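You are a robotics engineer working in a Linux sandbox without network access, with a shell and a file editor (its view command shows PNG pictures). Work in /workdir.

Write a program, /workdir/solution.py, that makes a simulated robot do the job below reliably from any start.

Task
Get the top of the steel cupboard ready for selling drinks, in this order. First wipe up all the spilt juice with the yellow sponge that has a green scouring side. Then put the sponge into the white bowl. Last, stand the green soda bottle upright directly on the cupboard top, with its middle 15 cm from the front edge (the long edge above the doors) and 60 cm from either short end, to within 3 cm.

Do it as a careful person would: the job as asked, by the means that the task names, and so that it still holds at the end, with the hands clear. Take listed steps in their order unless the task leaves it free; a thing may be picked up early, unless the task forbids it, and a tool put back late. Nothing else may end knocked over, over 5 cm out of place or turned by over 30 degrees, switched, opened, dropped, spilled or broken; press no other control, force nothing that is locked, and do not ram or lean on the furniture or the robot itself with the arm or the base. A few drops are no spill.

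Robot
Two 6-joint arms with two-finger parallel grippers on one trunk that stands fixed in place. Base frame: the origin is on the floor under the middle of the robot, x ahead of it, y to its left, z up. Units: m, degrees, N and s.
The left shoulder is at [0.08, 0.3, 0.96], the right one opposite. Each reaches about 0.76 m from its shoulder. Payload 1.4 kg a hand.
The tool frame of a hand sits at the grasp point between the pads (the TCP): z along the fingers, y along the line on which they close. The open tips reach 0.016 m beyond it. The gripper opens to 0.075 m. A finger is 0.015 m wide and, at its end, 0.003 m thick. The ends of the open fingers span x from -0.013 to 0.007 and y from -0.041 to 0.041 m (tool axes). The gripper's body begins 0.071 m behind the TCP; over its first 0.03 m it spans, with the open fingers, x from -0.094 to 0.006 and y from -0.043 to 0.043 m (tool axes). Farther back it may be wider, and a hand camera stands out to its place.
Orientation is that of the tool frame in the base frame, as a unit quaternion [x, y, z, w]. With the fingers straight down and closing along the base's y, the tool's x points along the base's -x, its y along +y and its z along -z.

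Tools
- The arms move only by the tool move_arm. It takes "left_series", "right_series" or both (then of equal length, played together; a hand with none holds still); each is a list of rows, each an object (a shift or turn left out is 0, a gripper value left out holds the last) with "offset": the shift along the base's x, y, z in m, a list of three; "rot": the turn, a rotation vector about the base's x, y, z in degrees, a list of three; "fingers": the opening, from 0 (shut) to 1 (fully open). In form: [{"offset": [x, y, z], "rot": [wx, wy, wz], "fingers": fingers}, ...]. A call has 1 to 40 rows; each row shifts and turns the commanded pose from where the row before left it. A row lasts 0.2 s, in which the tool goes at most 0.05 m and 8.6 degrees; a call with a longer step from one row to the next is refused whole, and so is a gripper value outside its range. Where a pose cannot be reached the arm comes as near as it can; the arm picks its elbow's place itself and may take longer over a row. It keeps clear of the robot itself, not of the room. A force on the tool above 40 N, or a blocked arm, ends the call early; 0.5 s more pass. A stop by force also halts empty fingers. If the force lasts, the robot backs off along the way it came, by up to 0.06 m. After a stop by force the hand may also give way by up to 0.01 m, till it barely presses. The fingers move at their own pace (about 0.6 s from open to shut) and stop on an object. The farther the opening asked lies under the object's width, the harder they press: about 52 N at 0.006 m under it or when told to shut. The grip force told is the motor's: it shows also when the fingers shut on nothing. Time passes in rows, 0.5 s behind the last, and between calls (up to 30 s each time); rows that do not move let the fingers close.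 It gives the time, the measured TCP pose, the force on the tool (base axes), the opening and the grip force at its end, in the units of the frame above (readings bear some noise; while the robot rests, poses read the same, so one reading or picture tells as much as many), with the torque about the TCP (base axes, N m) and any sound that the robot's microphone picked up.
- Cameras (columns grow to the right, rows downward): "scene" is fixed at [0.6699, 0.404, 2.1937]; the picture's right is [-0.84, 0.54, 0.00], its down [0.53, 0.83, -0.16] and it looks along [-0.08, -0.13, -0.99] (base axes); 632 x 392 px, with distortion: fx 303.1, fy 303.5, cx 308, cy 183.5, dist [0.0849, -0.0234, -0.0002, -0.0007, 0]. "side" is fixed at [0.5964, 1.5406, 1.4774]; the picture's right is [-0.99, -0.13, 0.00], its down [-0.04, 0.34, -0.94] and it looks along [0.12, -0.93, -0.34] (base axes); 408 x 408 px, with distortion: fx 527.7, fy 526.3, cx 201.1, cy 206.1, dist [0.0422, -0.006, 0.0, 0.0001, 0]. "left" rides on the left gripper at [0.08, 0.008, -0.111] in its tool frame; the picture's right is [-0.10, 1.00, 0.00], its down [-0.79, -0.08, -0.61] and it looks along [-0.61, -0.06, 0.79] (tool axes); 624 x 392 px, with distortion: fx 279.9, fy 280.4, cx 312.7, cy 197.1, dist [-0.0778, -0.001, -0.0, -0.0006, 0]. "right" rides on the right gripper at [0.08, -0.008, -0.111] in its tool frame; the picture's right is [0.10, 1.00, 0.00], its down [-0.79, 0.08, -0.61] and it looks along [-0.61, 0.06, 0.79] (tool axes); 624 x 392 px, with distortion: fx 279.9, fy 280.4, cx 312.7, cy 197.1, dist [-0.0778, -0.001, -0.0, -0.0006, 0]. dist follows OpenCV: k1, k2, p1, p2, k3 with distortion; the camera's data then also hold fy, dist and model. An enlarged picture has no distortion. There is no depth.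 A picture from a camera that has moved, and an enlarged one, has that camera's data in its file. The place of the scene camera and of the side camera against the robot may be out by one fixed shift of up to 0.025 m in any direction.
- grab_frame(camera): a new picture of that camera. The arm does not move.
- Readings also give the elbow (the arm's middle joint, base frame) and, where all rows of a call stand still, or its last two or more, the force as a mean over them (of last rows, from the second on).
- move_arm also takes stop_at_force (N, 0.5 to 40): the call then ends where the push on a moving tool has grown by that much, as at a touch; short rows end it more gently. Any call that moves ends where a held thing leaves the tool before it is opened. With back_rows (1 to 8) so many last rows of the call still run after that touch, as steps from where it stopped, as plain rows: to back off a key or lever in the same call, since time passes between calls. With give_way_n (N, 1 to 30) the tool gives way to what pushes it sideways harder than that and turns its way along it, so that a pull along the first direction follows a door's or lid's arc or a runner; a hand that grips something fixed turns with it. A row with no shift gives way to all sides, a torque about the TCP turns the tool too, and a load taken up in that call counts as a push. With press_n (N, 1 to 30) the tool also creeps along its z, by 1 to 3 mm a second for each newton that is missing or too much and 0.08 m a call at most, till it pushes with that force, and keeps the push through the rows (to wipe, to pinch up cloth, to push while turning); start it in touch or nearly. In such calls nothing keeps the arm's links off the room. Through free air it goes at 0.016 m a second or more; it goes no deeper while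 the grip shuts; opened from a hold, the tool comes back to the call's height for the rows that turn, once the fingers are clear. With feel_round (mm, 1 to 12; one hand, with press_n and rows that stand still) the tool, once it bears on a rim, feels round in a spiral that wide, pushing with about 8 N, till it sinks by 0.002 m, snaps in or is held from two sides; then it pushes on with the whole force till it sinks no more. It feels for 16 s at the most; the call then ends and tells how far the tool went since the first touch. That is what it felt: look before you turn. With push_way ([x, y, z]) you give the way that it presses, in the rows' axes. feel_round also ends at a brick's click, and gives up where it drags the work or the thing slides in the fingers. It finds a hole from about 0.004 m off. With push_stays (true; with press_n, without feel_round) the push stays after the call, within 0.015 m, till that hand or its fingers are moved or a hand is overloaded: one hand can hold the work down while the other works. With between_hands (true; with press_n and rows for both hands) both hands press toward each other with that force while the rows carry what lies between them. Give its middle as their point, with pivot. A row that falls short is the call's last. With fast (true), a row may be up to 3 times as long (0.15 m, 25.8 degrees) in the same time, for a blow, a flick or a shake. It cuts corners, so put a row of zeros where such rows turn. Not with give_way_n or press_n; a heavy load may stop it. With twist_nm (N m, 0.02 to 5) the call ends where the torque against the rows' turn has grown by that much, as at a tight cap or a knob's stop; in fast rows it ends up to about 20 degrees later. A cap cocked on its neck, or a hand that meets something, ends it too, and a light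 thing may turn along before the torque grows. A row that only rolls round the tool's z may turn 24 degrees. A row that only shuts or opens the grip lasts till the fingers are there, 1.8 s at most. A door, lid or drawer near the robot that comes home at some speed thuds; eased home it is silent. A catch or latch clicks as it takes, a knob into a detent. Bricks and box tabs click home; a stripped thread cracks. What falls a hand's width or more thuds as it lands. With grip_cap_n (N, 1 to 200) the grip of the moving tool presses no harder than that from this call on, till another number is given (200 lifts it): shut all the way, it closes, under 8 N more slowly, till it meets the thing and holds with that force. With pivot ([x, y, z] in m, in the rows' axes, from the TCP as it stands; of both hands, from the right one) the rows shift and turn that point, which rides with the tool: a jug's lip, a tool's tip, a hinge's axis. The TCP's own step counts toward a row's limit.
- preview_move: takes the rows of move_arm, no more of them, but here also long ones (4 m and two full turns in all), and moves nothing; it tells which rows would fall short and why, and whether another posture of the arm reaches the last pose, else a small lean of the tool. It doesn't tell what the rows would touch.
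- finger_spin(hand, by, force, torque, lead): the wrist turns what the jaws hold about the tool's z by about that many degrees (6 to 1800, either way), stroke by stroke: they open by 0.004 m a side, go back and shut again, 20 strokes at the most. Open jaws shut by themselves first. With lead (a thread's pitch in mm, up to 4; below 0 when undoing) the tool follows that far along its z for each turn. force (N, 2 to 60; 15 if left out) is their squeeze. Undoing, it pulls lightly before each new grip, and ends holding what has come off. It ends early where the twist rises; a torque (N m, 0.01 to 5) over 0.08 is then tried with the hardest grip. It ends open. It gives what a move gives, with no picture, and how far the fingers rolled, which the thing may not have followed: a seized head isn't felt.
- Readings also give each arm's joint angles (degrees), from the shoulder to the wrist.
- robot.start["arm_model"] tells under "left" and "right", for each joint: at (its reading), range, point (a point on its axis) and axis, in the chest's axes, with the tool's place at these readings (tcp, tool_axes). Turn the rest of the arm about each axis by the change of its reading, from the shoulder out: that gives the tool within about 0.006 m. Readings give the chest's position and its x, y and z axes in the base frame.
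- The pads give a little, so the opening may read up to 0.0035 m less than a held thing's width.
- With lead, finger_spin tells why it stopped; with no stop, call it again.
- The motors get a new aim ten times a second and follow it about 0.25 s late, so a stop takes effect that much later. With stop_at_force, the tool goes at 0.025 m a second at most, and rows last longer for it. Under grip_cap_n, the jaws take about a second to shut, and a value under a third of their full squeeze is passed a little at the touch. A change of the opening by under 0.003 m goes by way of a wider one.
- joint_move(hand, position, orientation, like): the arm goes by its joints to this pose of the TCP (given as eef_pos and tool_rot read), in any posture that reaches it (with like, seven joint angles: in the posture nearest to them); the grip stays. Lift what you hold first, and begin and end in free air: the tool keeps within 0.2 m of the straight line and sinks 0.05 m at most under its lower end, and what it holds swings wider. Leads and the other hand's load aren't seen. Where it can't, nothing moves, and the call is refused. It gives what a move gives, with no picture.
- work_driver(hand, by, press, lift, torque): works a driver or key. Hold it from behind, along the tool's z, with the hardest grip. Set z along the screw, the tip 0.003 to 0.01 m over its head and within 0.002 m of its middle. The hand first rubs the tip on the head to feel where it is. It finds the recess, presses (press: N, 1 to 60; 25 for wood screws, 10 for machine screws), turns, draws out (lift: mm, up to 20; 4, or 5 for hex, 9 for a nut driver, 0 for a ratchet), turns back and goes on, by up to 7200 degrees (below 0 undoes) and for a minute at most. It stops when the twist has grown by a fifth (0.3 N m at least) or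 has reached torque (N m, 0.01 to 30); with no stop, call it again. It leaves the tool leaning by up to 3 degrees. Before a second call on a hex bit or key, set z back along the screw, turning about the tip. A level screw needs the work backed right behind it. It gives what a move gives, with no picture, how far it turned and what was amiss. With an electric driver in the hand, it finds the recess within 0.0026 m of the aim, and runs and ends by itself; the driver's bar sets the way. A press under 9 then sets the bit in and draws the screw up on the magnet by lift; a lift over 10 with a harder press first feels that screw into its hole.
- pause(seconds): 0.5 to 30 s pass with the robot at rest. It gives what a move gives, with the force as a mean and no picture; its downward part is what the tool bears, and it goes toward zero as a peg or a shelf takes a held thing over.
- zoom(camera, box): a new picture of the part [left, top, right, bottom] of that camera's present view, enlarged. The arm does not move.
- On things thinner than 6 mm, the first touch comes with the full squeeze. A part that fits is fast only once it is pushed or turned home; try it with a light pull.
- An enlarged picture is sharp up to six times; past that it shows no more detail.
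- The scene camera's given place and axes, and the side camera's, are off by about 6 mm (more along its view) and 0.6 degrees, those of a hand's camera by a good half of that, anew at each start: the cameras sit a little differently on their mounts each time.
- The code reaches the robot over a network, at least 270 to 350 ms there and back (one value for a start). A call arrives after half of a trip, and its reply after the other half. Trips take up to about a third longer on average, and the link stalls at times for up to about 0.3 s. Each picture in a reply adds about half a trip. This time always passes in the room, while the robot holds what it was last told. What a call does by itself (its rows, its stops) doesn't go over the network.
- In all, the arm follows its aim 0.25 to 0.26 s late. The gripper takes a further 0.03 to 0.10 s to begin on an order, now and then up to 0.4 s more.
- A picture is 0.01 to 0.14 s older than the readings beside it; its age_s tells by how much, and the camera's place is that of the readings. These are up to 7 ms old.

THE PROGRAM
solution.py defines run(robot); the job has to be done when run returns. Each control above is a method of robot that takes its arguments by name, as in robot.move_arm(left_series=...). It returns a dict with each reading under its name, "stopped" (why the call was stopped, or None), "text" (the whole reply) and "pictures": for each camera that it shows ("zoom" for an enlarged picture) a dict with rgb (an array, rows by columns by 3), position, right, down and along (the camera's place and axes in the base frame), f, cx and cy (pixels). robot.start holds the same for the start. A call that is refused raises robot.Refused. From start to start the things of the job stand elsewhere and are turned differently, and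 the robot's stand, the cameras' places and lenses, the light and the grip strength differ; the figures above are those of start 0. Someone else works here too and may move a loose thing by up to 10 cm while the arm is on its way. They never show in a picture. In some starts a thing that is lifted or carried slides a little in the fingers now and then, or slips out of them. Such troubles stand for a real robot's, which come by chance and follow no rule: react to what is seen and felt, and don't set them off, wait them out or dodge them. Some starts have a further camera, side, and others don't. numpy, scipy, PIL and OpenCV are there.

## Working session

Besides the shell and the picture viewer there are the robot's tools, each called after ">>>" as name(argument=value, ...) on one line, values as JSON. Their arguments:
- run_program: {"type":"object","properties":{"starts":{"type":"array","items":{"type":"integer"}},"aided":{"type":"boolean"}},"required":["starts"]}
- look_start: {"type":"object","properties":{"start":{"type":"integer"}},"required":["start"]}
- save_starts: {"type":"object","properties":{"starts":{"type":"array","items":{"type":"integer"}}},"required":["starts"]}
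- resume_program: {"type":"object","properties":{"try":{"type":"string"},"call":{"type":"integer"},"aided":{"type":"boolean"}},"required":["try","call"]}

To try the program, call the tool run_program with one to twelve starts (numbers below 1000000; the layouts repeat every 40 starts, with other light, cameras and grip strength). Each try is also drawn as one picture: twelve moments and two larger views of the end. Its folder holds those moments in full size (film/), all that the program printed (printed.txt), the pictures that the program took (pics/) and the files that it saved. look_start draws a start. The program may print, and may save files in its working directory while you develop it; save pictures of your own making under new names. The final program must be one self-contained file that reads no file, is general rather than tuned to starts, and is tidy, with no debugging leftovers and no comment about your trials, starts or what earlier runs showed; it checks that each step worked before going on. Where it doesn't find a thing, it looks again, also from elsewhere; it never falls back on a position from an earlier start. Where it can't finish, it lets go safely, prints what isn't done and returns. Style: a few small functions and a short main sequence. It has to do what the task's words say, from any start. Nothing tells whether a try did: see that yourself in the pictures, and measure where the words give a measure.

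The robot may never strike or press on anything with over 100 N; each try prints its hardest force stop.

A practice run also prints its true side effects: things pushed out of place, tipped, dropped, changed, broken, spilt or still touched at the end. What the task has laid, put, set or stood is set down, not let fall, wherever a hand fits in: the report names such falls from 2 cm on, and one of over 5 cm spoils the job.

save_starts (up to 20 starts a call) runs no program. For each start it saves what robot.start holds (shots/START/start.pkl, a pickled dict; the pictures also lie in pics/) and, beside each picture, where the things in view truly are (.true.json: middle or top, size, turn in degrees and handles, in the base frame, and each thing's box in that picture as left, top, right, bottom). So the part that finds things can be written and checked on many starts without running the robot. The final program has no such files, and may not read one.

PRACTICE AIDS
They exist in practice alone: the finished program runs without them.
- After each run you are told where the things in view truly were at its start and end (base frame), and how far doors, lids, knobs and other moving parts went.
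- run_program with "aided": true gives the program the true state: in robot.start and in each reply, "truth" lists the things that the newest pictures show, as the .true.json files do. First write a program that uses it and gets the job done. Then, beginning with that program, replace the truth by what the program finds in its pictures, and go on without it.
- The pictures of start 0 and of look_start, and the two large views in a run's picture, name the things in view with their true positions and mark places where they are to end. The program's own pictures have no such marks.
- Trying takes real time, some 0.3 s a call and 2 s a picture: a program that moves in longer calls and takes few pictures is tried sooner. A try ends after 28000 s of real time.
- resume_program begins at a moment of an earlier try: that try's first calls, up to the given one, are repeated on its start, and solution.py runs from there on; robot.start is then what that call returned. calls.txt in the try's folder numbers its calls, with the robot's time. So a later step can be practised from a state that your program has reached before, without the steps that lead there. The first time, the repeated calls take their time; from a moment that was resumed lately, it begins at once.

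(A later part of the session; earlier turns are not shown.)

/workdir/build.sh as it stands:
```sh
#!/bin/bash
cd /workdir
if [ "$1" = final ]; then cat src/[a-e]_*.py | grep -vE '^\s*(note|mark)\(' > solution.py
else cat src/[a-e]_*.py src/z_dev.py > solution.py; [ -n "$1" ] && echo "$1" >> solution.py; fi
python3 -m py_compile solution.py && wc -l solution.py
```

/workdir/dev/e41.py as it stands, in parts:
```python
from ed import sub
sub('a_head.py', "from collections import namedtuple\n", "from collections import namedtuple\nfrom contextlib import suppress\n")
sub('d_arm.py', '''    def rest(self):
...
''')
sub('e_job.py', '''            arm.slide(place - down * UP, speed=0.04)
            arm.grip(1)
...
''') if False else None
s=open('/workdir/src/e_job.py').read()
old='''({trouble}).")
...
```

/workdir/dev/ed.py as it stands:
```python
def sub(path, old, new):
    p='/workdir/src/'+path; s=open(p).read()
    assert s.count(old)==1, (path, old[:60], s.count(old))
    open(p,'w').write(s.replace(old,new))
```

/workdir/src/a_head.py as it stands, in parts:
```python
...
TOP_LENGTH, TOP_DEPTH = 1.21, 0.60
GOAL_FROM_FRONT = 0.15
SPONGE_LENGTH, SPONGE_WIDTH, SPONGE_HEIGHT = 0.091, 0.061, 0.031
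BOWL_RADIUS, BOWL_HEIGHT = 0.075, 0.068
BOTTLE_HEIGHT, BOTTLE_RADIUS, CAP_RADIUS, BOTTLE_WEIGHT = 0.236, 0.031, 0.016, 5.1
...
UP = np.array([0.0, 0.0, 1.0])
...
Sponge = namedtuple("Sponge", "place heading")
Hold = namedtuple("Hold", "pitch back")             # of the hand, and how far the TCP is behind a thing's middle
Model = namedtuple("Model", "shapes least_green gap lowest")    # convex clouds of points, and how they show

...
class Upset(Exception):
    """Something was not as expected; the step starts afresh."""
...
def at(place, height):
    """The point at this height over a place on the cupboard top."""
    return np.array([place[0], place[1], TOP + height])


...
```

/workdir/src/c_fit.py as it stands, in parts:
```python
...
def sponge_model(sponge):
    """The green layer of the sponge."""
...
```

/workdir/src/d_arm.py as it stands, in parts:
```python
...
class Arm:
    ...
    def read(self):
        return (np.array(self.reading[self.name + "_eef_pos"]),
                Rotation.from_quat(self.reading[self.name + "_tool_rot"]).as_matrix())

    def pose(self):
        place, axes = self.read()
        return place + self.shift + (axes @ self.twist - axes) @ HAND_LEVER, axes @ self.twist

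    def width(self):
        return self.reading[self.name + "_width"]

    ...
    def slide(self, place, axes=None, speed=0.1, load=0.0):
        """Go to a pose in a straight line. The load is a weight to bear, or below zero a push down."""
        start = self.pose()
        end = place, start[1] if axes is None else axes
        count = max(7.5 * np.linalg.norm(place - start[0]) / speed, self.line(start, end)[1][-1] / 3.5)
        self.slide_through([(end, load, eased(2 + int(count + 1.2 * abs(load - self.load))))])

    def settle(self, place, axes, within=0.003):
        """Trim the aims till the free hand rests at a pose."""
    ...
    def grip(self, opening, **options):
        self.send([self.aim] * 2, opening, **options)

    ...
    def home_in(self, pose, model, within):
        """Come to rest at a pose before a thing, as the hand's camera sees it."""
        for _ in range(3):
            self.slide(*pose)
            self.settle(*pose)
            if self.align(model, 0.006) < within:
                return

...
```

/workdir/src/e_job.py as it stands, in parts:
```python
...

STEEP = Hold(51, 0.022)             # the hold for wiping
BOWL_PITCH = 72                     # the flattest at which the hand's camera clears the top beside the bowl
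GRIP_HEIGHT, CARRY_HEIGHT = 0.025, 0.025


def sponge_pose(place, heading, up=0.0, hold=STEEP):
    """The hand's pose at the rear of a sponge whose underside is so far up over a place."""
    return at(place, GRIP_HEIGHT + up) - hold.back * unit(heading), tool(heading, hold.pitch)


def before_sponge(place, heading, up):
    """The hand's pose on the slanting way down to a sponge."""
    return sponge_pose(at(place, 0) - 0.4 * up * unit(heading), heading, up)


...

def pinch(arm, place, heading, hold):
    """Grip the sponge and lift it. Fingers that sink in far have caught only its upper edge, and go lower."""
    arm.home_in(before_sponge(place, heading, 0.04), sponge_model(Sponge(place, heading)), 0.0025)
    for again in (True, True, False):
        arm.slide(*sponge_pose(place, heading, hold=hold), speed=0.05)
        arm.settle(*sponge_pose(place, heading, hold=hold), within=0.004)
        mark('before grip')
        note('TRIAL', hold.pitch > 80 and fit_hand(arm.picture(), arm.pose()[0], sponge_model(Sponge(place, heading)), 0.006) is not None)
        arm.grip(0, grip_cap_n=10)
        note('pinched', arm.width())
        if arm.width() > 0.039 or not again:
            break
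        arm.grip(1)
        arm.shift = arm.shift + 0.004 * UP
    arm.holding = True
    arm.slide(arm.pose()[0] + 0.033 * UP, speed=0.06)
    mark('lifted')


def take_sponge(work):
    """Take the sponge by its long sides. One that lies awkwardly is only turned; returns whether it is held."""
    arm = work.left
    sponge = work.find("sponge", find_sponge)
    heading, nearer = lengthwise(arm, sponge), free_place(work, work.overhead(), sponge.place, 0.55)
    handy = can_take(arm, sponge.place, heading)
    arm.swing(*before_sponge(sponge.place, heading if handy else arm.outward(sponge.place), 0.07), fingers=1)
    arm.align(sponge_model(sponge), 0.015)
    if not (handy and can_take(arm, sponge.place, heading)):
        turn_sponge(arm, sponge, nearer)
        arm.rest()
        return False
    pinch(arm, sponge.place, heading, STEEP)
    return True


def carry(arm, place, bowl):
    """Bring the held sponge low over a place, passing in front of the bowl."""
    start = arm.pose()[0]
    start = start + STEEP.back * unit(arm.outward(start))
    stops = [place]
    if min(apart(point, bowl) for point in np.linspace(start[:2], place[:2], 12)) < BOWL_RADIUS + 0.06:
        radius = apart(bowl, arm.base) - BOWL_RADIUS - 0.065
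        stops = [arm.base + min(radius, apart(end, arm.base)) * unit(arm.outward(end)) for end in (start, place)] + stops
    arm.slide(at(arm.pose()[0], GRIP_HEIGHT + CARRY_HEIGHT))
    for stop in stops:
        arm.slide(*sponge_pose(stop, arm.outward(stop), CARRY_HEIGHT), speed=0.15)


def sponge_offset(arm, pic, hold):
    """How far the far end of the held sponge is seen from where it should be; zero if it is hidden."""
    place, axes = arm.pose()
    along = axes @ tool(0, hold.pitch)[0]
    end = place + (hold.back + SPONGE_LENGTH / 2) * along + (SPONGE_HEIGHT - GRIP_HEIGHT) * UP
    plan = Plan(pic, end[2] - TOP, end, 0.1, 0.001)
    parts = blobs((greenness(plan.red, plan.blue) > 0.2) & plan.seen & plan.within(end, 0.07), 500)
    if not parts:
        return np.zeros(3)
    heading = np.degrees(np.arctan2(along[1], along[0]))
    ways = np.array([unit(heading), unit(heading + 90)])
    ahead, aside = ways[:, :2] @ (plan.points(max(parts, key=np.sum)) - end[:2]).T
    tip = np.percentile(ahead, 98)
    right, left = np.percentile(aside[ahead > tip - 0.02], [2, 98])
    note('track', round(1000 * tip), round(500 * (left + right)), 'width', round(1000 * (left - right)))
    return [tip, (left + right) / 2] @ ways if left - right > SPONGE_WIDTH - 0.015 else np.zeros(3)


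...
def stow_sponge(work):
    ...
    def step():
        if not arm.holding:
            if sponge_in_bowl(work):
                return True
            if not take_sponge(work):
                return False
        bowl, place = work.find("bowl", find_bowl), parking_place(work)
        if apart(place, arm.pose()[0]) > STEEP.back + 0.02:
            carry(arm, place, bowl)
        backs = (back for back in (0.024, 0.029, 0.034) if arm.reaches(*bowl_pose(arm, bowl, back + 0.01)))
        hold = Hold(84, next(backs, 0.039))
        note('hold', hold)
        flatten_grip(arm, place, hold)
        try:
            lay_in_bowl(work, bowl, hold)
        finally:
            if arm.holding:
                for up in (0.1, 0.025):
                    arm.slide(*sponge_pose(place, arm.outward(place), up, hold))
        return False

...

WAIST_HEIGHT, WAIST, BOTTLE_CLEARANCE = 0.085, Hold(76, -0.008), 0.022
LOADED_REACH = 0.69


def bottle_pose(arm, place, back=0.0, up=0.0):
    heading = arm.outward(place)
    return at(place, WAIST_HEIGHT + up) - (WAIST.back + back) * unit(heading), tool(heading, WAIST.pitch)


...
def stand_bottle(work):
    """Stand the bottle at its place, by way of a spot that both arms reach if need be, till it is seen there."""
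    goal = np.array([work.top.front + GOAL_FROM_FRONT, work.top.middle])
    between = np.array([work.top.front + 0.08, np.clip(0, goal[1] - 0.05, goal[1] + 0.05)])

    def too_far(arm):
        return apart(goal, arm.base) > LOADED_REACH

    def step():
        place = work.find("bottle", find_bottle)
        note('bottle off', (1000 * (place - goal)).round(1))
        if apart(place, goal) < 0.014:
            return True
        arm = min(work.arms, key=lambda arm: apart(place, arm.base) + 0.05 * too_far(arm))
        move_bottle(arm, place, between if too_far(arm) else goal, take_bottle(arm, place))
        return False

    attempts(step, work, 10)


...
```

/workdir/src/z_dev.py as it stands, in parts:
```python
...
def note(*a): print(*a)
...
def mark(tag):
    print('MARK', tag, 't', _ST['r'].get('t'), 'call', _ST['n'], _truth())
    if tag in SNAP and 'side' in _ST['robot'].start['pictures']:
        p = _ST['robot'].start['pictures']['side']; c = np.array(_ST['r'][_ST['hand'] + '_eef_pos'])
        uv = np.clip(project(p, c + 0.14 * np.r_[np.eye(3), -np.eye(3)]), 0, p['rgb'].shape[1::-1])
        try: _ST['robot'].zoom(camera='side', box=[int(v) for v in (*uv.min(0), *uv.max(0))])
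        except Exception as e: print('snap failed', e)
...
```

View /workdir/dev/fl1.png

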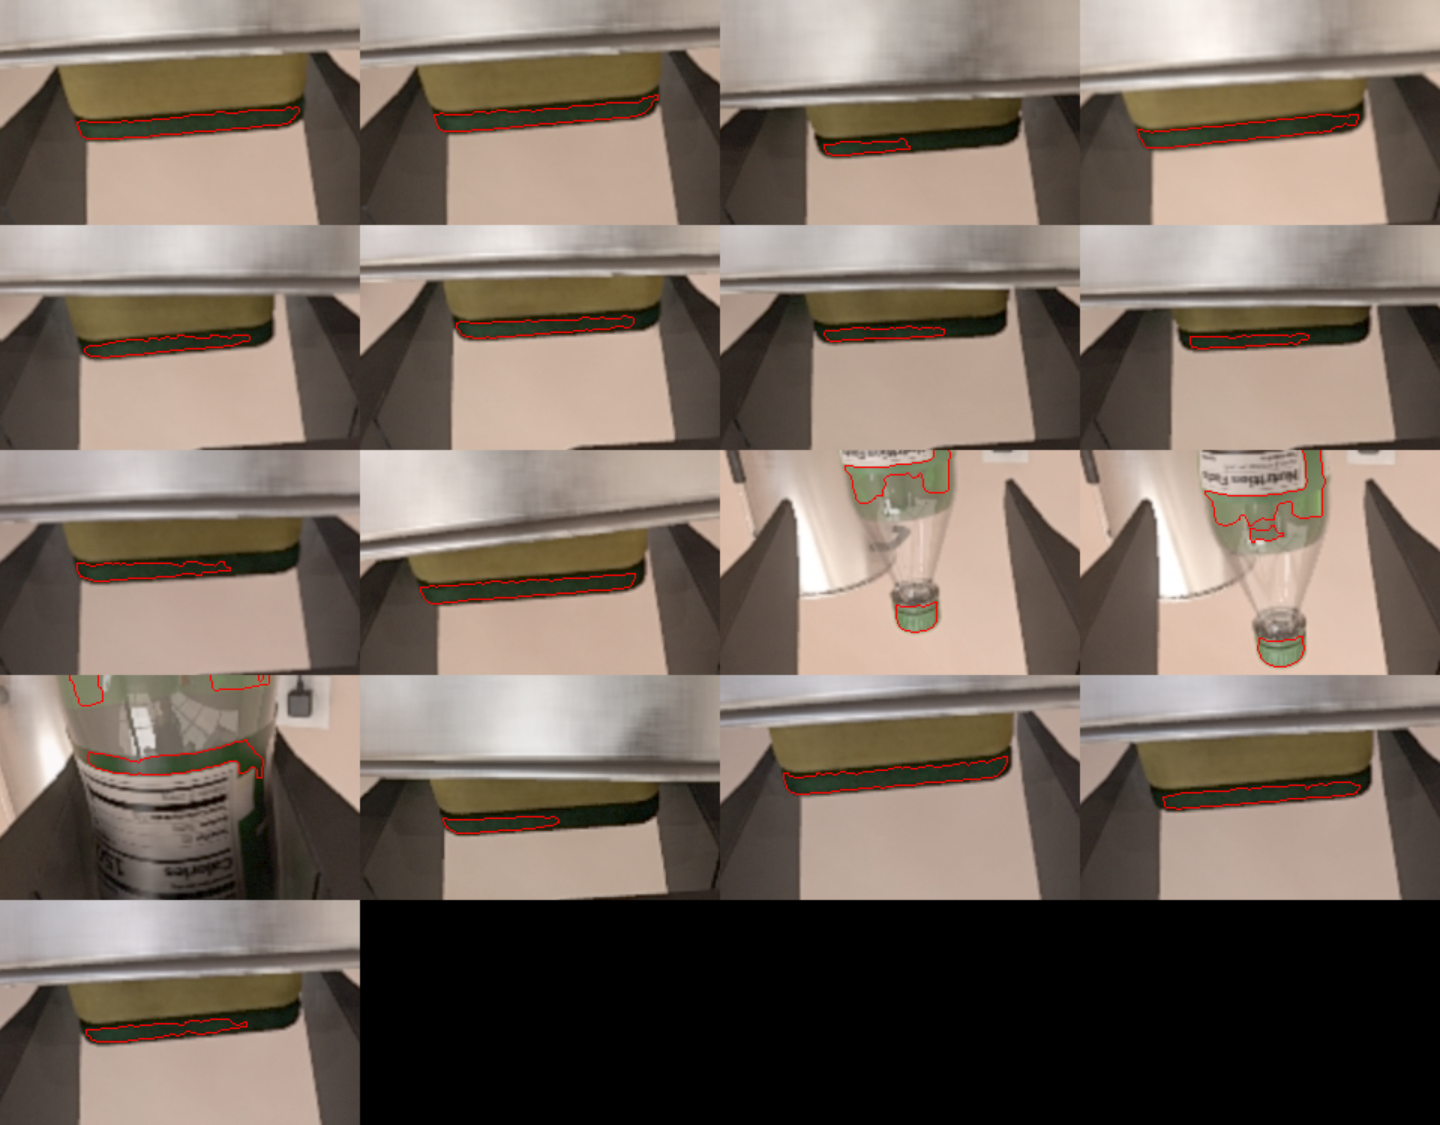

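```bash
cd /workdir/dev; cat > e42.py <<'EOF'
from ed import sub
sub('a_head.py', '''Hold = namedtuple("Hold", "pitch back")             # of the hand, and how far the TCP is behind a thing's middle
''', '''Hold = namedtuple("Hold", "pitch back height")      # of the hand; the TCP behind a thing's middle and over its foot
''')
sub('e_job.py', '''STEEP = Hold(51, 0.022)             # the hold for wiping
''', '''STEEP = Hold(51, 0.022, 0.025)      # the hold for wiping
''')
sub('e_job.py', '''GRIP_HEIGHT, CARRY_HEIGHT = 0.025, 0.025
''', '''CARRY_HEIGHT = 0.025
''')
sub('e_job.py', "at(place, GRIP_HEIGHT + up) - hold.back", "at(place, hold.height + up) - hold.back")
sub('e_job.py', "GRIP_HEIGHT + CARRY_HEIGHT", "STEEP.height + CARRY_HEIGHT")
sub('e_job.py', "(SPONGE_HEIGHT - GRIP_HEIGHT)", "(SPONGE_HEIGHT - hold.height)")
sub('e_job.py', "Hold(84, next(backs, 0.039))", "Hold(84, next(backs, 0.039), 0.021)")
sub('e_job.py', '''WAIST_HEIGHT, WAIST, BOTTLE_CLEARANCE = 0.085, Hold(76, -0.008), 0.022
LOADED_REACH = 0.69
''', '''WAIST = Hold(76, -0.008, 0.085)
BOTTLE_CLEARANCE, LOADED_REACH = 0.022, 0.69
''')
sub('e_job.py', "at(place, WAIST_HEIGHT + up)", "at(place, WAIST.height + up)")
s=open('/workdir/src/e_job.py').read()
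a=s.index('def pinch('); b=s.index('def take_sponge(')
s=s[:a]+'''def pinch(arm, place, heading, hold):
    """Grip the sponge and lift it. Fingers that sink in far have caught only its upper edge, and go lower."""
    for lower in (0, 0.004, 0.008):
        arm.home_in(before_sponge(place, heading, 0.04), sponge_model(Sponge(place, heading)), 0.0025)
        arm.slide(*sponge_pose(place, heading, -lower, hold), speed=0.05)
        arm.settle(*sponge_pose(place, heading, -lower, hold), within=0.004)
        mark('before grip')
        arm.grip(0, grip_cap_n=10)
        note('pinched', arm.width())
        arm.holding = arm.width() > 0.039
        if arm.holding:
            arm.slide(arm.pose()[0] + 0.033 * UP, speed=0.06)
            mark('lifted')
            return
        arm.grip(1)
    raise Upset("the fingers get no hold of the sponge")


'''+s[b:]
open('/workdir/src/e_job.py','w').write(s)
EOF
python3 e42.py; cd ..; grep -n 'GRIP_HEIGHT\|WAIST_HEIGHT' src/[a-e]*.py; ./build.sh
```

```text
1100 solution.py
```

>>> run_program(starts=[5,6,7,8,9,10,11,12,13,14,15,16], aided=true)

```text
start 5: the program ran to its end; ended at 163 s after 75 calls; force stops 0; side effects: none; picture: runs/039_start5/film.png
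truly, at the start (base frame, m): sponge middle [0.522, 0.316, 0.916]; cereal bowl middle [0.752, 0.089, 0.934], turned 1.0 degrees; soda bottle middle [0.57, -0.15, 1.02], turned 0.0 degrees; steel cupboard top top [0.742, 0.1, 0.9], turned -90.0 degrees; plastic plate middle [0.57, -0.15, 0.906], turned 0.0 degrees; lid middle [0.57, -0.15, 1.132], turned 0.0 degrees; urn tap lever middle [0.703, -0.28, 1.073], turned to 0.0 degrees (shut 0.0, open 60.0); dish cloth middle [0.651, 0.519, 0.901]; urn heat dial middle [0.75, -0.22, 0.951], turned to 180.0 degrees (shut 180.0, open 0.0); right steel cupboard sliding door middle [0.514, -0.166, 0.528], slid to 0.0 (shut 0.0, open 0.44)
truly, at the end (base frame, m): sponge middle [0.744, 0.086, 0.941]; cereal bowl middle [0.746, 0.086, 0.934], turned 1.0 degrees; soda bottle middle [0.59, 0.11, 1.016], turned 22.0 degrees; steel cupboard top top [0.742, 0.1, 0.9], turned -90.0 degrees; plastic plate middle [0.57, -0.15, 0.906], turned 0.0 degrees; lid middle [0.59, 0.11, 1.128], turned 22.0 degrees; urn tap lever middle [0.703, -0.28, 1.073], turned to 0.0 degrees (shut 0.0, open 60.0); dish cloth middle [0.651, 0.519, 0.901]
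truly, parts that move: urn tap lever turns from 0 (shut) to 60 (open) degrees: 0 at the start, 0 to 0 on the way, 0 at the end; urn heat dial turns from 180 (shut) to 0 (open) degrees: 180 at the start, 180 to 180 on the way, 180 at the end; right steel cupboard sliding door slides from 0 (shut) to 440 (open) mm: 0 at the start, 0 to 0 on the way, 0 at the end; lunch box clip turns from 0 (shut) to 95 (open) degrees: 0 at the start, 0 to 0 on the way, 0 at the end; left steel cupboard sliding door slides from 0 (shut) to 440 (open) mm: 0 at the start, 0 to 0 on the way, 0 at the end; lunch box lid turns from 0 (shut) to 105 (open) degrees: -0 at the start, -0 to -0 on the way, -0 at the end
The job is done.

start 6: the program ran to its end; ended at 165 s after 79 calls; force stops 0; side effects: none; picture: runs/039_start6/film.png
truly, at the start (base frame, m): sponge middle [0.542, 0.212, 0.916]; cereal bowl middle [0.766, 0.222, 0.934], turned 179.0 degrees; soda bottle middle [0.57, -0.15, 1.02], turned 0.0 degrees; steel cupboard top top [0.742, 0.1, 0.9], turned -90.0 degrees; plastic plate middle [0.57, -0.15, 0.906], turned 0.0 degrees; dish cloth middle [0.651, 0.519, 0.901]; lid middle [0.57, -0.15, 1.132], turned 0.0 degrees; urn tap lever middle [0.703, -0.28, 1.073], turned to 0.0 degrees (shut 0.0, open 60.0); urn heat dial middle [0.75, -0.22, 0.951], turned to 180.0 degrees (shut 180.0, open 0.0); left steel cupboard sliding door middle [0.492, 0.366, 0.528], slid to 0.0 (shut 0.0, open 0.44); right steel cupboard sliding door middle [0.514, -0.166, 0.528], slid to 0.0 (shut 0.0, open 0.44)
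truly, at the end (base frame, m): sponge middle [0.762, 0.222, 0.941]; cereal bowl middle [0.766, 0.222, 0.934], turned 179.0 degrees; soda bottle middle [0.596, 0.098, 1.016], turned 22.0 degrees; steel cupboard top top [0.742, 0.1, 0.9], turned -90.0 degrees; plastic plate middle [0.57, -0.15, 0.906], turned 0.0 degrees; lid middle [0.596, 0.098, 1.128], turned 22.0 degrees; urn tap lever middle [0.703, -0.28, 1.073], turned to 0.0 degrees (shut 0.0, open 60.0); dish cloth middle [0.651, 0.519, 0.901]
truly, parts that move: urn tap lever turns from 0 (shut) to 60 (open) degrees: 0 at the start, 0 to 0 on the way, 0 at the end; urn heat dial turns from 180 (shut) to 0 (open) degrees: 180 at the start, 180 to 180 on the way, 180 at the end; left steel cupboard sliding door slides from 0 (shut) to 440 (open) mm: 0 at the start, 0 to 0 on the way, 0 at the end; right steel cupboard sliding door slides from 0 (shut) to 440 (open) mm: 0 at the start, 0 to 0 on the way, 0 at the end; lunch box clip turns from 0 (shut) to 95 (open) degrees: 0 at the start, 0 to 0 on the way, 0 at the end; lunch box lid turns from 0 (shut) to 105 (open) degrees: -0 at the start, -0 to -0 on the way, -0 at the end
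The job is done.

start 7: the program ran to its end; ended at 153 s after 77 calls; force stops 0; side effects: none; picture: runs/039_start7/film.png
truly, at the start (base frame, m): sponge middle [0.61, 0.17, 0.916]; cereal bowl middle [0.754, 0.145, 0.934], turned -93.0 degrees; soda bottle middle [0.57, -0.2, 1.02], turned 0.0 degrees; steel cupboard top top [0.742, 0.05, 0.9], turned -90.0 degrees; plastic plate middle [0.57, -0.2, 0.906], turned 0.0 degrees; dish cloth middle [0.651, 0.469, 0.901]; lid middle [0.57, -0.2, 1.132], turned 0.0 degrees; urn tap lever middle [0.703, -0.33, 1.073], turned to 0.0 degrees (shut 0.0, open 60.0); urn heat dial middle [0.75, -0.27, 0.951], turned to 180.0 degrees (shut 180.0, open 0.0); left steel cupboard sliding door middle [0.492, 0.316, 0.528], slid to 0.0 (shut 0.0, open 0.44); right steel cupboard sliding door middle [0.514, -0.216, 0.528], slid to 0.0 (shut 0.0, open 0.44)
truly, at the end (base frame, m): sponge middle [0.752, 0.147, 0.941]; cereal bowl middle [0.753, 0.146, 0.934], turned -95.0 degrees; soda bottle middle [0.598, 0.048, 1.016], turned 21.0 degrees; steel cupboard top top [0.742, 0.05, 0.9], turned -90.0 degrees; plastic plate middle [0.57, -0.2, 0.906], turned 0.0 degrees; dish cloth middle [0.651, 0.469, 0.901]; urn tap lever middle [0.703, -0.33, 1.073], turned to 0.0 degrees (shut 0.0, open 60.0); lid middle [0.598, 0.048, 1.128], turned 21.0 degrees; urn heat dial middle [0.75, -0.27, 0.951], turned to 180.0 degrees (shut 180.0, open 0.0)
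truly, parts that move: urn tap lever turns from 0 (shut) to 60 (open) degrees: 0 at the start, 0 to 0 on the way, 0 at the end; urn heat dial turns from 180 (shut) to 0 (open) degrees: 180 at the start, 180 to 180 on the way, 180 at the end; left steel cupboard sliding door slides from 0 (shut) to 440 (open) mm: 0 at the start, 0 to 0 on the way, 0 at the end; right steel cupboard sliding door slides from 0 (shut) to 440 (open) mm: 0 at the start, 0 to 0 on the way, 0 at the end; lunch box clip turns from 0 (shut) to 95 (open) degrees: 0 at the start, 0 to 0 on the way, 0 at the end; lunch box lid turns from 0 (shut) to 105 (open) degrees: -0 at the start, -0 to -0 on the way, -0 at the end
The job is done.

start 8: the program ran to its end; ended at 204 s after 90 calls; force stops 0; side effects: none; picture: runs/039_start8/film.png
truly, at the start (base frame, m): sponge middle [0.603, 0.264, 0.916]; cereal bowl middle [0.809, 0.237, 0.934], turned 52.0 degrees; soda bottle middle [0.62, -0.15, 1.02], turned 0.0 degrees; steel cupboard top top [0.792, 0.1, 0.9], turned -90.0 degrees; plastic plate middle [0.62, -0.15, 0.906], turned 0.0 degrees; lid middle [0.62, -0.15, 1.132], turned 0.0 degrees; dish cloth middle [0.701, 0.519, 0.901]; left steel cupboard sliding door middle [0.542, 0.366, 0.528], slid to 0.0 (shut 0.0, open 0.44); urn tap lever middle [0.753, -0.28, 1.073], turned to 0.0 degrees (shut 0.0, open 60.0); right steel cupboard sliding door middle [0.564, -0.166, 0.528], slid to 0.0 (shut 0.0, open 0.44); urn heat dial middle [0.8, -0.22, 0.951], turned to 180.0 degrees (shut 180.0, open 0.0)
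truly, at the end (base frame, m): sponge middle [0.807, 0.236, 0.94]; cereal bowl middle [0.809, 0.237, 0.934], turned 52.0 degrees; soda bottle middle [0.65, 0.103, 1.016], turned 26.0 degrees; steel cupboard top top [0.792, 0.1, 0.9], turned -90.0 degrees; plastic plate middle [0.62, -0.15, 0.906], turned 0.0 degrees; lid middle [0.65, 0.103, 1.128], turned 26.0 degrees; dish cloth middle [0.701, 0.519, 0.901]; urn tap lever middle [0.753, -0.28, 1.073], turned to 0.0 degrees (shut 0.0, open 60.0)
truly, parts that move: left steel cupboard sliding door slides from 0 (shut) to 440 (open) mm: 0 at the start, 0 to 0 on the way, 0 at the end; urn tap lever turns from 0 (shut) to 60 (open) degrees: 0 at the start, 0 to 0 on the way, 0 at the end; right steel cupboard sliding door slides from 0 (shut) to 440 (open) mm: 0 at the start, 0 to 0 on the way, 0 at the end; urn heat dial turns from 180 (shut) to 0 (open) degrees: 180 at the start, 180 to 180 on the way, 180 at the end; lunch box clip turns from 0 (shut) to 95 (open) degrees: 0 at the start, 0 to 0 on the way, 0 at the end; lunch box lid turns from 0 (shut) to 105 (open) degrees: -0 at the start, -0 to -0 on the way, -0 at the end
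The job is done.

start 9: the program ran to its end; ended at 231 s after 105 calls; force stops 0; side effects: none; picture: runs/039_start9/film.png
truly, at the start (base frame, m): sponge middle [0.561, 0.354, 0.916]; cereal bowl middle [0.791, 0.111, 0.934], turned -96.0 degrees; soda bottle middle [0.57, -0.1, 1.02], turned 0.0 degrees; steel cupboard top top [0.742, 0.15, 0.9], turned -90.0 degrees; plastic plate middle [0.57, -0.1, 0.906], turned 0.0 degrees; lid middle [0.57, -0.1, 1.132], turned 0.0 degrees; urn tap lever middle [0.703, -0.23, 1.073], turned to 0.0 degrees (shut 0.0, open 60.0); dish cloth middle [0.651, 0.569, 0.901]; urn heat dial middle [0.75, -0.17, 0.951], turned to 180.0 degrees (shut 180.0, open 0.0); right steel cupboard sliding door middle [0.514, -0.116, 0.528], slid to 0.0 (shut 0.0, open 0.44); left steel cupboard sliding door middle [0.492, 0.416, 0.528], slid to 0.0 (shut 0.0, open 0.44)
truly, at the end (base frame, m): sponge middle [0.788, 0.111, 0.941]; cereal bowl middle [0.79, 0.11, 0.934], turned -96.0 degrees; soda bottle middle [0.603, 0.151, 1.016], turned 30.0 degrees; steel cupboard top top [0.742, 0.15, 0.9], turned -90.0 degrees; lid middle [0.603, 0.151, 1.128], turned 30.0 degrees; plastic plate middle [0.57, -0.1, 0.906], turned 0.0 degrees; urn tap lever middle [0.703, -0.23, 1.073], turned to 0.0 degrees (shut 0.0, open 60.0); dish cloth middle [0.651, 0.569, 0.901]
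truly, parts that move: urn tap lever turns from 0 (shut) to 60 (open) degrees: 0 at the start, 0 to 0 on the way, 0 at the end; urn heat dial turns from 180 (shut) to 0 (open) degrees: 180 at the start, 180 to 180 on the way, 180 at the end; right steel cupboard sliding door slides from 0 (shut) to 440 (open) mm: 0 at the start, 0 to 0 on the way, 0 at the end; left steel cupboard sliding door slides from 0 (shut) to 440 (open) mm: 0 at the start, 0 to 0 on the way, 0 at the end; lunch box clip turns from 0 (shut) to 95 (open) degrees: 0 at the start, 0 to 0 on the way, 0 at the end; lunch box lid turns from 0 (shut) to 105 (open) degrees: -0 at the start, -0 to -0 on the way, -0 at the end
The job is done.

start 10: the program ran to its end; ended at 205 s after 96 calls; force stops 0; side effects: none; picture: runs/039_start10/film.png
truly, at the start (base frame, m): sponge middle [0.646, 0.325, 0.916]; cereal bowl middle [0.783, 0.046, 0.934], turned 97.0 degrees; soda bottle middle [0.57, -0.15, 1.02], turned 0.0 degrees; steel cupboard top top [0.742, 0.1, 0.9], turned -90.0 degrees; plastic plate middle [0.57, -0.15, 0.906], turned 0.0 degrees; dish cloth middle [0.651, 0.519, 0.901]; lid middle [0.57, -0.15, 1.132], turned 0.0 degrees; urn tap lever middle [0.703, -0.28, 1.073], turned to 0.0 degrees (shut 0.0, open 60.0); urn heat dial middle [0.75, -0.22, 0.951], turned to 180.0 degrees (shut 180.0, open 0.0); left steel cupboard sliding door middle [0.492, 0.366, 0.528], slid to 0.0 (shut 0.0, open 0.44); right steel cupboard sliding door middle [0.514, -0.166, 0.528], slid to 0.0 (shut 0.0, open 0.44)
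truly, at the end (base frame, m): sponge middle [0.78, 0.048, 0.941]; cereal bowl middle [0.781, 0.046, 0.934], turned 94.0 degrees; soda bottle middle [0.601, 0.105, 1.016], turned 28.0 degrees; steel cupboard top top [0.742, 0.1, 0.9], turned -90.0 degrees; plastic plate middle [0.57, -0.15, 0.906], turned 0.0 degrees; lid middle [0.601, 0.105, 1.128], turned 28.0 degrees; urn tap lever middle [0.703, -0.28, 1.073], turned to 0.0 degrees (shut 0.0, open 60.0); dish cloth middle [0.651, 0.519, 0.901]
truly, parts that move: urn tap lever turns from 0 (shut) to 60 (open) degrees: 0 at the start, 0 to 0 on the way, 0 at the end; urn heat dial turns from 180 (shut) to 0 (open) degrees: 180 at the start, 180 to 180 on the way, 180 at the end; left steel cupboard sliding door slides from 0 (shut) to 440 (open) mm: 0 at the start, 0 to 0 on the way, 0 at the end; right steel cupboard sliding door slides from 0 (shut) to 440 (open) mm: 0 at the start, 0 to 0 on the way, 0 at the end; lunch box clip turns from 0 (shut) to 95 (open) degrees: 0 at the start, 0 to 0 on the way, 0 at the end; lunch box lid turns from 0 (shut) to 105 (open) degrees: -0 at the start, -0 to -0 on the way, -0 at the end; spray bottle trigger turns from 0 (shut) to 20 (open) degrees: -0 at the start, -0 to -0 on the way, -0 at the end
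The job is done.

start 11: the program ran to its end; ended at 180 s after 86 calls; force stops 0; side effects: none; picture: runs/039_start11/film.png
truly, at the start (base frame, m): sponge middle [0.688, 0.298, 0.916]; cereal bowl middle [0.75, 0.042, 0.934], turned -78.0 degrees; soda bottle middle [0.57, -0.15, 1.02], turned 0.0 degrees; steel cupboard top top [0.742, 0.1, 0.9], turned -90.0 degrees; plastic plate middle [0.57, -0.15, 0.906], turned 0.0 degrees; dish cloth middle [0.651, 0.519, 0.901]; lid middle [0.57, -0.15, 1.132], turned 0.0 degrees; urn tap lever middle [0.703, -0.28, 1.073], turned to 0.0 degrees (shut 0.0, open 60.0); urn heat dial middle [0.75, -0.22, 0.951], turned to 180.0 degrees (shut 180.0, open 0.0); left steel cupboard sliding door middle [0.492, 0.366, 0.528], slid to 0.0 (shut 0.0, open 0.44); right steel cupboard sliding door middle [0.514, -0.166, 0.528], slid to 0.0 (shut 0.0, open 0.44)
truly, at the end (base frame, m): sponge middle [0.747, 0.046, 0.941]; cereal bowl middle [0.75, 0.042, 0.934], turned -79.0 degrees; soda bottle middle [0.601, 0.108, 1.016], turned 21.0 degrees; steel cupboard top top [0.742, 0.1, 0.9], turned -90.0 degrees; plastic plate middle [0.57, -0.15, 0.906], turned 0.0 degrees; lid middle [0.601, 0.108, 1.128], turned 21.0 degrees; urn tap lever middle [0.703, -0.28, 1.073], turned to 0.0 degrees (shut 0.0, open 60.0); dish cloth middle [0.651, 0.519, 0.901]
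truly, parts that move: urn tap lever turns from 0 (shut) to 60 (open) degrees: 0 at the start, 0 to 0 on the way, 0 at the end; urn heat dial turns from 180 (shut) to 0 (open) degrees: 180 at the start, 180 to 180 on the way, 180 at the end; left steel cupboard sliding door slides from 0 (shut) to 440 (open) mm: 0 at the start, 0 to 0 on the way, 0 at the end; right steel cupboard sliding door slides from 0 (shut) to 440 (open) mm: 0 at the start, 0 to 0 on the way, 0 at the end; lunch box clip turns from 0 (shut) to 95 (open) degrees: 0 at the start, 0 to 0 on the way, 0 at the end; lunch box lid turns from 0 (shut) to 105 (open) degrees: -0 at the start, -0 to -0 on the way, -0 at the end; spray bottle trigger turns from 0 (shut) to 20 (open) degrees: -0 at the start, -0 to -0 on the way, -0 at the end
The job is done.

start 12: the program ran to its end; ended at 206 s after 99 calls; force stops 0; side effects: none; picture: runs/039_start12/film.png
truly, at the start (base frame, m): sponge middle [0.611, 0.243, 0.916]; cereal bowl middle [0.785, 0.241, 0.934], turned -5.0 degrees; soda bottle middle [0.57, -0.1, 1.02], turned 0.0 degrees; steel cupboard top top [0.742, 0.15, 0.9], turned -90.0 degrees; plastic plate middle [0.57, -0.1, 0.906], turned 0.0 degrees; lid middle [0.57, -0.1, 1.132], turned 0.0 degrees; urn tap lever middle [0.703, -0.23, 1.073], turned to 0.0 degrees (shut 0.0, open 60.0); dish cloth middle [0.651, 0.569, 0.901]; urn heat dial middle [0.75, -0.17, 0.951], turned to 180.0 degrees (shut 180.0, open 0.0); left steel cupboard sliding door middle [0.492, 0.416, 0.528], slid to 0.0 (shut 0.0, open 0.44); right steel cupboard sliding door middle [0.514, -0.116, 0.528], slid to 0.0 (shut 0.0, open 0.44)
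truly, at the end (base frame, m): sponge middle [0.785, 0.241, 0.941]; cereal bowl middle [0.785, 0.241, 0.934], turned -5.0 degrees; soda bottle middle [0.594, 0.148, 1.016], turned 27.0 degrees; steel cupboard top top [0.742, 0.15, 0.9], turned -90.0 degrees; lid middle [0.594, 0.148, 1.128], turned 27.0 degrees; plastic plate middle [0.57, -0.1, 0.906], turned 0.0 degrees; urn tap lever middle [0.703, -0.23, 1.073], turned to 0.0 degrees (shut 0.0, open 60.0); dish cloth middle [0.651, 0.569, 0.901]
truly, parts that move: urn tap lever turns from 0 (shut) to 60 (open) degrees: 0 at the start, 0 to 0 on the way, 0 at the end; urn heat dial turns from 180 (shut) to 0 (open) degrees: 180 at the start, 180 to 180 on the way, 180 at the end; left steel cupboard sliding door slides from 0 (shut) to 440 (open) mm: 0 at the start, 0 to 0 on the way, 0 at the end; right steel cupboard sliding door slides from 0 (shut) to 440 (open) mm: 0 at the start, 0 to 0 on the way, 0 at the end; lunch box clip turns from 0 (shut) to 95 (open) degrees: 0 at the start, 0 to 0 on the way, 0 at the end; lunch box lid turns from 0 (shut) to 105 (open) degrees: -0 at the start, -0 to -0 on the way, -0 at the end
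The job is done.

start 13: the program ran to its end; ended at 181 s after 88 calls; force stops 0; side effects: none; picture: runs/039_start13/film.png
truly, at the start (base frame, m): sponge middle [0.641, 0.286, 0.916]; cereal bowl middle [0.768, 0.098, 0.934], turned -9.0 degrees; soda bottle middle [0.57, -0.15, 1.02], turned 0.0 degrees; steel cupboard top top [0.742, 0.1, 0.9], turned -90.0 degrees; plastic plate middle [0.57, -0.15, 0.906], turned 0.0 degrees; dish cloth middle [0.651, 0.519, 0.901]; lid middle [0.57, -0.15, 1.132], turned 0.0 degrees; urn tap lever middle [0.703, -0.28, 1.073], turned to 0.0 degrees (shut 0.0, open 60.0); urn heat dial middle [0.75, -0.22, 0.951], turned to 180.0 degrees (shut 180.0, open 0.0); left steel cupboard sliding door middle [0.492, 0.366, 0.528], slid to 0.0 (shut 0.0, open 0.44); right steel cupboard sliding door middle [0.514, -0.166, 0.528], slid to 0.0 (shut 0.0, open 0.44)
truly, at the end (base frame, m): sponge middle [0.769, 0.099, 0.941]; cereal bowl middle [0.768, 0.098, 0.934], turned -9.0 degrees; soda bottle middle [0.596, 0.102, 1.016], turned 21.0 degrees; steel cupboard top top [0.742, 0.1, 0.9], turned -90.0 degrees; plastic plate middle [0.57, -0.15, 0.906], turned 0.0 degrees; lid middle [0.596, 0.102, 1.128], turned 21.0 degrees; urn tap lever middle [0.703, -0.28, 1.073], turned to 0.0 degrees (shut 0.0, open 60.0); dish cloth middle [0.651, 0.519, 0.901]; urn heat dial middle [0.75, -0.22, 0.951], turned to 180.0 degrees (shut 180.0, open 0.0)
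truly, parts that move: urn tap lever turns from 0 (shut) to 60 (open) degrees: 0 at the start, 0 to 0 on the way, 0 at the end; urn heat dial turns from 180 (shut) to 0 (open) degrees: 180 at the start, 180 to 180 on the way, 180 at the end; left steel cupboard sliding door slides from 0 (shut) to 440 (open) mm: 0 at the start, 0 to 0 on the way, 0 at the end; right steel cupboard sliding door slides from 0 (shut) to 440 (open) mm: 0 at the start, 0 to 0 on the way, 0 at the end; lunch box clip turns from 0 (shut) to 95 (open) degrees: 0 at the start, 0 to 0 on the way, 0 at the end; lunch box lid turns from 0 (shut) to 105 (open) degrees: -0 at the start, -0 to -0 on the way, -0 at the end
The job is done.

start 14: the program ran to its end; ended at 173 s after 84 calls; force stops 0; side effects: none; picture: runs/039_start14/film.png
truly, at the start (base frame, m): sponge middle [0.501, 0.226, 0.916]; cereal bowl middle [0.754, 0.114, 0.934], turned -13.0 degrees; soda bottle middle [0.57, -0.15, 1.02], turned 0.0 degrees; steel cupboard top top [0.742, 0.1, 0.9], turned -90.0 degrees; plastic plate middle [0.57, -0.15, 0.906], turned 0.0 degrees; lid middle [0.57, -0.15, 1.132], turned 0.0 degrees; dish cloth middle [0.651, 0.519, 0.901]; urn tap lever middle [0.703, -0.28, 1.073], turned to 0.0 degrees (shut 0.0, open 60.0); urn heat dial middle [0.75, -0.22, 0.951], turned to 180.0 degrees (shut 180.0, open 0.0); left steel cupboard sliding door middle [0.492, 0.366, 0.528], slid to 0.0 (shut 0.0, open 0.44); right steel cupboard sliding door middle [0.514, -0.166, 0.528], slid to 0.0 (shut 0.0, open 0.44)
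truly, at the end (base frame, m): sponge middle [0.752, 0.117, 0.941]; cereal bowl middle [0.753, 0.114, 0.934], turned -15.0 degrees; soda bottle middle [0.601, 0.103, 1.016], turned 22.0 degrees; steel cupboard top top [0.742, 0.1, 0.9], turned -90.0 degrees; plastic plate middle [0.57, -0.15, 0.906], turned 0.0 degrees; urn tap lever middle [0.703, -0.28, 1.073], turned to 0.0 degrees (shut 0.0, open 60.0); lid middle [0.601, 0.103, 1.128], turned 22.0 degrees; dish cloth middle [0.651, 0.519, 0.901]; urn heat dial middle [0.75, -0.22, 0.951], turned to 180.0 degrees (shut 180.0, open 0.0)
truly, parts that move: urn tap lever turns from 0 (shut) to 60 (open) degrees: 0 at the start, 0 to 0 on the way, 0 at the end; urn heat dial turns from 180 (shut) to 0 (open) degrees: 180 at the start, 180 to 180 on the way, 180 at the end; left steel cupboard sliding door slides from 0 (shut) to 440 (open) mm: 0 at the start, 0 to 0 on the way, 0 at the end; right steel cupboard sliding door slides from 0 (shut) to 440 (open) mm: 0 at the start, 0 to 0 on the way, 0 at the end; lunch box clip turns from 0 (shut) to 95 (open) degrees: 0 at the start, 0 to 0 on the way, 0 at the end; lunch box lid turns from 0 (shut) to 105 (open) degrees: -0 at the start, -0 to -0 on the way, -0 at the end
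The job is done.

start 15: the program ran to its end; ended at 221 s after 100 calls; force stops 0; side effects: none; picture: runs/039_start15/film.png
truly, at the start (base frame, m): sponge middle [0.722, 0.347, 0.916]; cereal bowl middle [0.786, 0.181, 0.934], turned 86.0 degrees; soda bottle middle [0.57, -0.1, 1.02], turned 0.0 degrees; steel cupboard top top [0.742, 0.15, 0.9], turned -90.0 degrees; plastic plate middle [0.57, -0.1, 0.906], turned 0.0 degrees; lid middle [0.57, -0.1, 1.132], turned 0.0 degrees; urn tap lever middle [0.703, -0.23, 1.073], turned to 0.0 degrees (shut 0.0, open 60.0); dish cloth middle [0.651, 0.569, 0.901]; urn heat dial middle [0.75, -0.17, 0.951], turned to 180.0 degrees (shut 180.0, open 0.0); left steel cupboard sliding door middle [0.492, 0.416, 0.528], slid to 0.0 (shut 0.0, open 0.44); right steel cupboard sliding door middle [0.514, -0.116, 0.528], slid to 0.0 (shut 0.0, open 0.44)
truly, at the end (base frame, m): sponge middle [0.784, 0.183, 0.941]; cereal bowl middle [0.786, 0.181, 0.934], turned 86.0 degrees; soda bottle middle [0.599, 0.15, 1.016], turned 29.0 degrees; steel cupboard top top [0.742, 0.15, 0.9], turned -90.0 degrees; lid middle [0.599, 0.15, 1.128], turned 29.0 degrees; plastic plate middle [0.57, -0.1, 0.906], turned 0.0 degrees; urn tap lever middle [0.703, -0.23, 1.073], turned to 0.0 degrees (shut 0.0, open 60.0); dish cloth middle [0.651, 0.569, 0.901]
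truly, parts that move: urn tap lever turns from 0 (shut) to 60 (open) degrees: 0 at the start, 0 to 0 on the way, 0 at the end; urn heat dial turns from 180 (shut) to 0 (open) degrees: 180 at the start, 180 to 180 on the way, 180 at the end; left steel cupboard sliding door slides from 0 (shut) to 440 (open) mm: 0 at the start, 0 to 0 on the way, 0 at the end; right steel cupboard sliding door slides from 0 (shut) to 440 (open) mm: 0 at the start, 0 to 0 on the way, 0 at the end; lunch box clip turns from 0 (shut) to 95 (open) degrees: 0 at the start, 0 to 0 on the way, 0 at the end; lunch box lid turns from 0 (shut) to 105 (open) degrees: -0 at the start, -0 to -0 on the way, -0 at the end; spray bottle trigger turns from 0 (shut) to 20 (open) degrees: -0 at the start, -0 to -0 on the way, -0 at the end
The job is done.

start 16: the program ran to its end; ended at 218 s after 99 calls; force stops 0; side effects: none; picture: runs/039_start16/film.png
truly, at the start (base frame, m): sponge middle [0.505, 0.135, 0.916]; cereal bowl middle [0.732, 0.163, 0.934], turned 168.0 degrees; soda bottle middle [0.57, -0.2, 1.02], turned 0.0 degrees; steel cupboard top top [0.742, 0.05, 0.9], turned -90.0 degrees; plastic plate middle [0.57, -0.2, 0.906], turned 0.0 degrees; dish cloth middle [0.651, 0.469, 0.901]; lid middle [0.57, -0.2, 1.132], turned 0.0 degrees; urn tap lever middle [0.703, -0.33, 1.073], turned to 0.0 degrees (shut 0.0, open 60.0); urn heat dial middle [0.75, -0.27, 0.951], turned to 180.0 degrees (shut 180.0, open 0.0); left steel cupboard sliding door middle [0.492, 0.316, 0.528], slid to 0.0 (shut 0.0, open 0.44); right steel cupboard sliding door middle [0.514, -0.216, 0.528], slid to 0.0 (shut 0.0, open 0.44)
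truly, at the end (base frame, m): sponge middle [0.732, 0.162, 0.941]; cereal bowl middle [0.732, 0.163, 0.934], turned 168.0 degrees; soda bottle middle [0.596, 0.042, 1.016], turned 21.0 degrees; steel cupboard top top [0.742, 0.05, 0.9], turned -90.0 degrees; plastic plate middle [0.57, -0.2, 0.906], turned 0.0 degrees; dish cloth middle [0.651, 0.469, 0.901]; urn tap lever middle [0.703, -0.33, 1.073], turned to 0.0 degrees (shut 0.0, open 60.0); lid middle [0.596, 0.042, 1.128], turned 21.0 degrees; urn heat dial middle [0.75, -0.27, 0.951], turned to 180.0 degrees (shut 180.0, open 0.0)
truly, parts that move: urn tap lever turns from 0 (shut) to 60 (open) degrees: 0 at the start, 0 to 0 on the way, 0 at the end; urn heat dial turns from 180 (shut) to 0 (open) degrees: 180 at the start, 180 to 180 on the way, 180 at the end; left steel cupboard sliding door slides from 0 (shut) to 440 (open) mm: 0 at the start, 0 to 0 on the way, 0 at the end; right steel cupboard sliding door slides from 0 (shut) to 440 (open) mm: 0 at the start, 0 to 0 on the way, 0 at the end; lunch box clip turns from 0 (shut) to 95 (open) degrees: 0 at the start, 0 to 0 on the way, 0 at the end; lunch box lid turns from 0 (shut) to 105 (open) degrees: -0 at the start, -0 to -0 on the way, -0 at the end
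The job is done.
```

```bash
cd /workdir/dev; python3 sum.py 039
```

```text
039:5 p49 W0 h24 p49 (2,52) (2,41) B257 s0 s0 s0 s0 t3 B8
039:6 p46 W0 h24 p42 (3,52) (4,41) B249 s2 s2 s2 s2 t3 B6
039:7 p42 W0 h24 p49 (2,57) (1,41) B253 s0 s0 s0 s0 t1 B6
039:8 p44 W0 h24 p46 (2,59) (2,40) B258 s0 s0 s0 s0 t1 B83 t1 B6
039:9 TURN p44 W0 h29 p44 (5,50) (2,41) B253 s0 s0 s0 s0 t1 B87 t5 B6
039:10 p44 W0 h39 p42 (2,57) (2,41) B258 s0 s3 s4 s4 t5 B70 t1 B2
039:11 TURN p44 W0 h24 p47 (4,54) (4,41) B260 s0 s0 s0 s0 t1 B4
039:12 p48 W0 h24 p47 (3,57) (0,41) B253 s0 s0 s0 s0 t1 B88 t1 B6
039:13 p38 p48 W0 h24 p46 (5,52) (1,41) B253 s0 s0 s0 s0 t1 B4
039:14 p46 W0 h24 p49 (3,52) (3,41) B253 s0 s0 s0 s0 t2 B7
039:15 p36 p41 W0 h24 p44 (1,52) (2,41) B255 s1 s1 s1 s1 t1 B83 t4 B8
039:16 p46 W0 h24 p34 p42 (2,63) (1,41) B251 s0 s0 s0 s0 t1 B6
```

View /workdir/runs/039_start9/film.png

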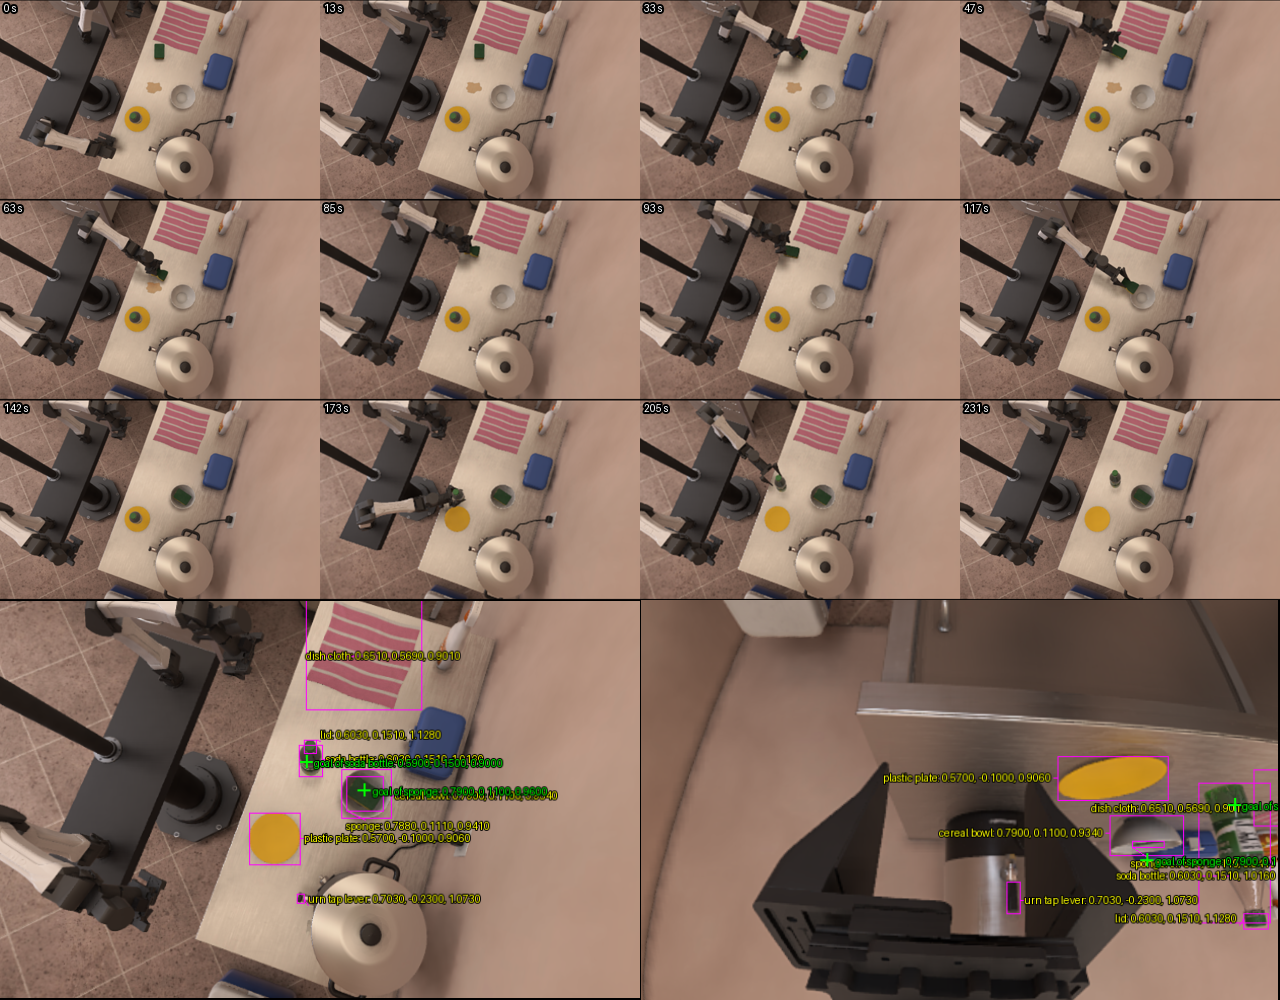

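```bash
cd /workdir/dev; cat > e43.py <<'EOF'
from ed import sub
sub('a_head.py', '''GOAL_FROM_FRONT = 0.15
''', '''GOAL_FROM_FRONT = 0.15
EDGE_ROUNDING = 0.005               # the rounded front edge reaches so much farther out than it shows from above
''')
sub('e_job.py', "work.top.front + GOAL_FROM_FRONT,", "work.top.front - EDGE_ROUNDING + GOAL_FROM_FRONT,")
EOF
python3 e43.py; cd ..; ./build.sh
```

```text
1101 solution.py
```

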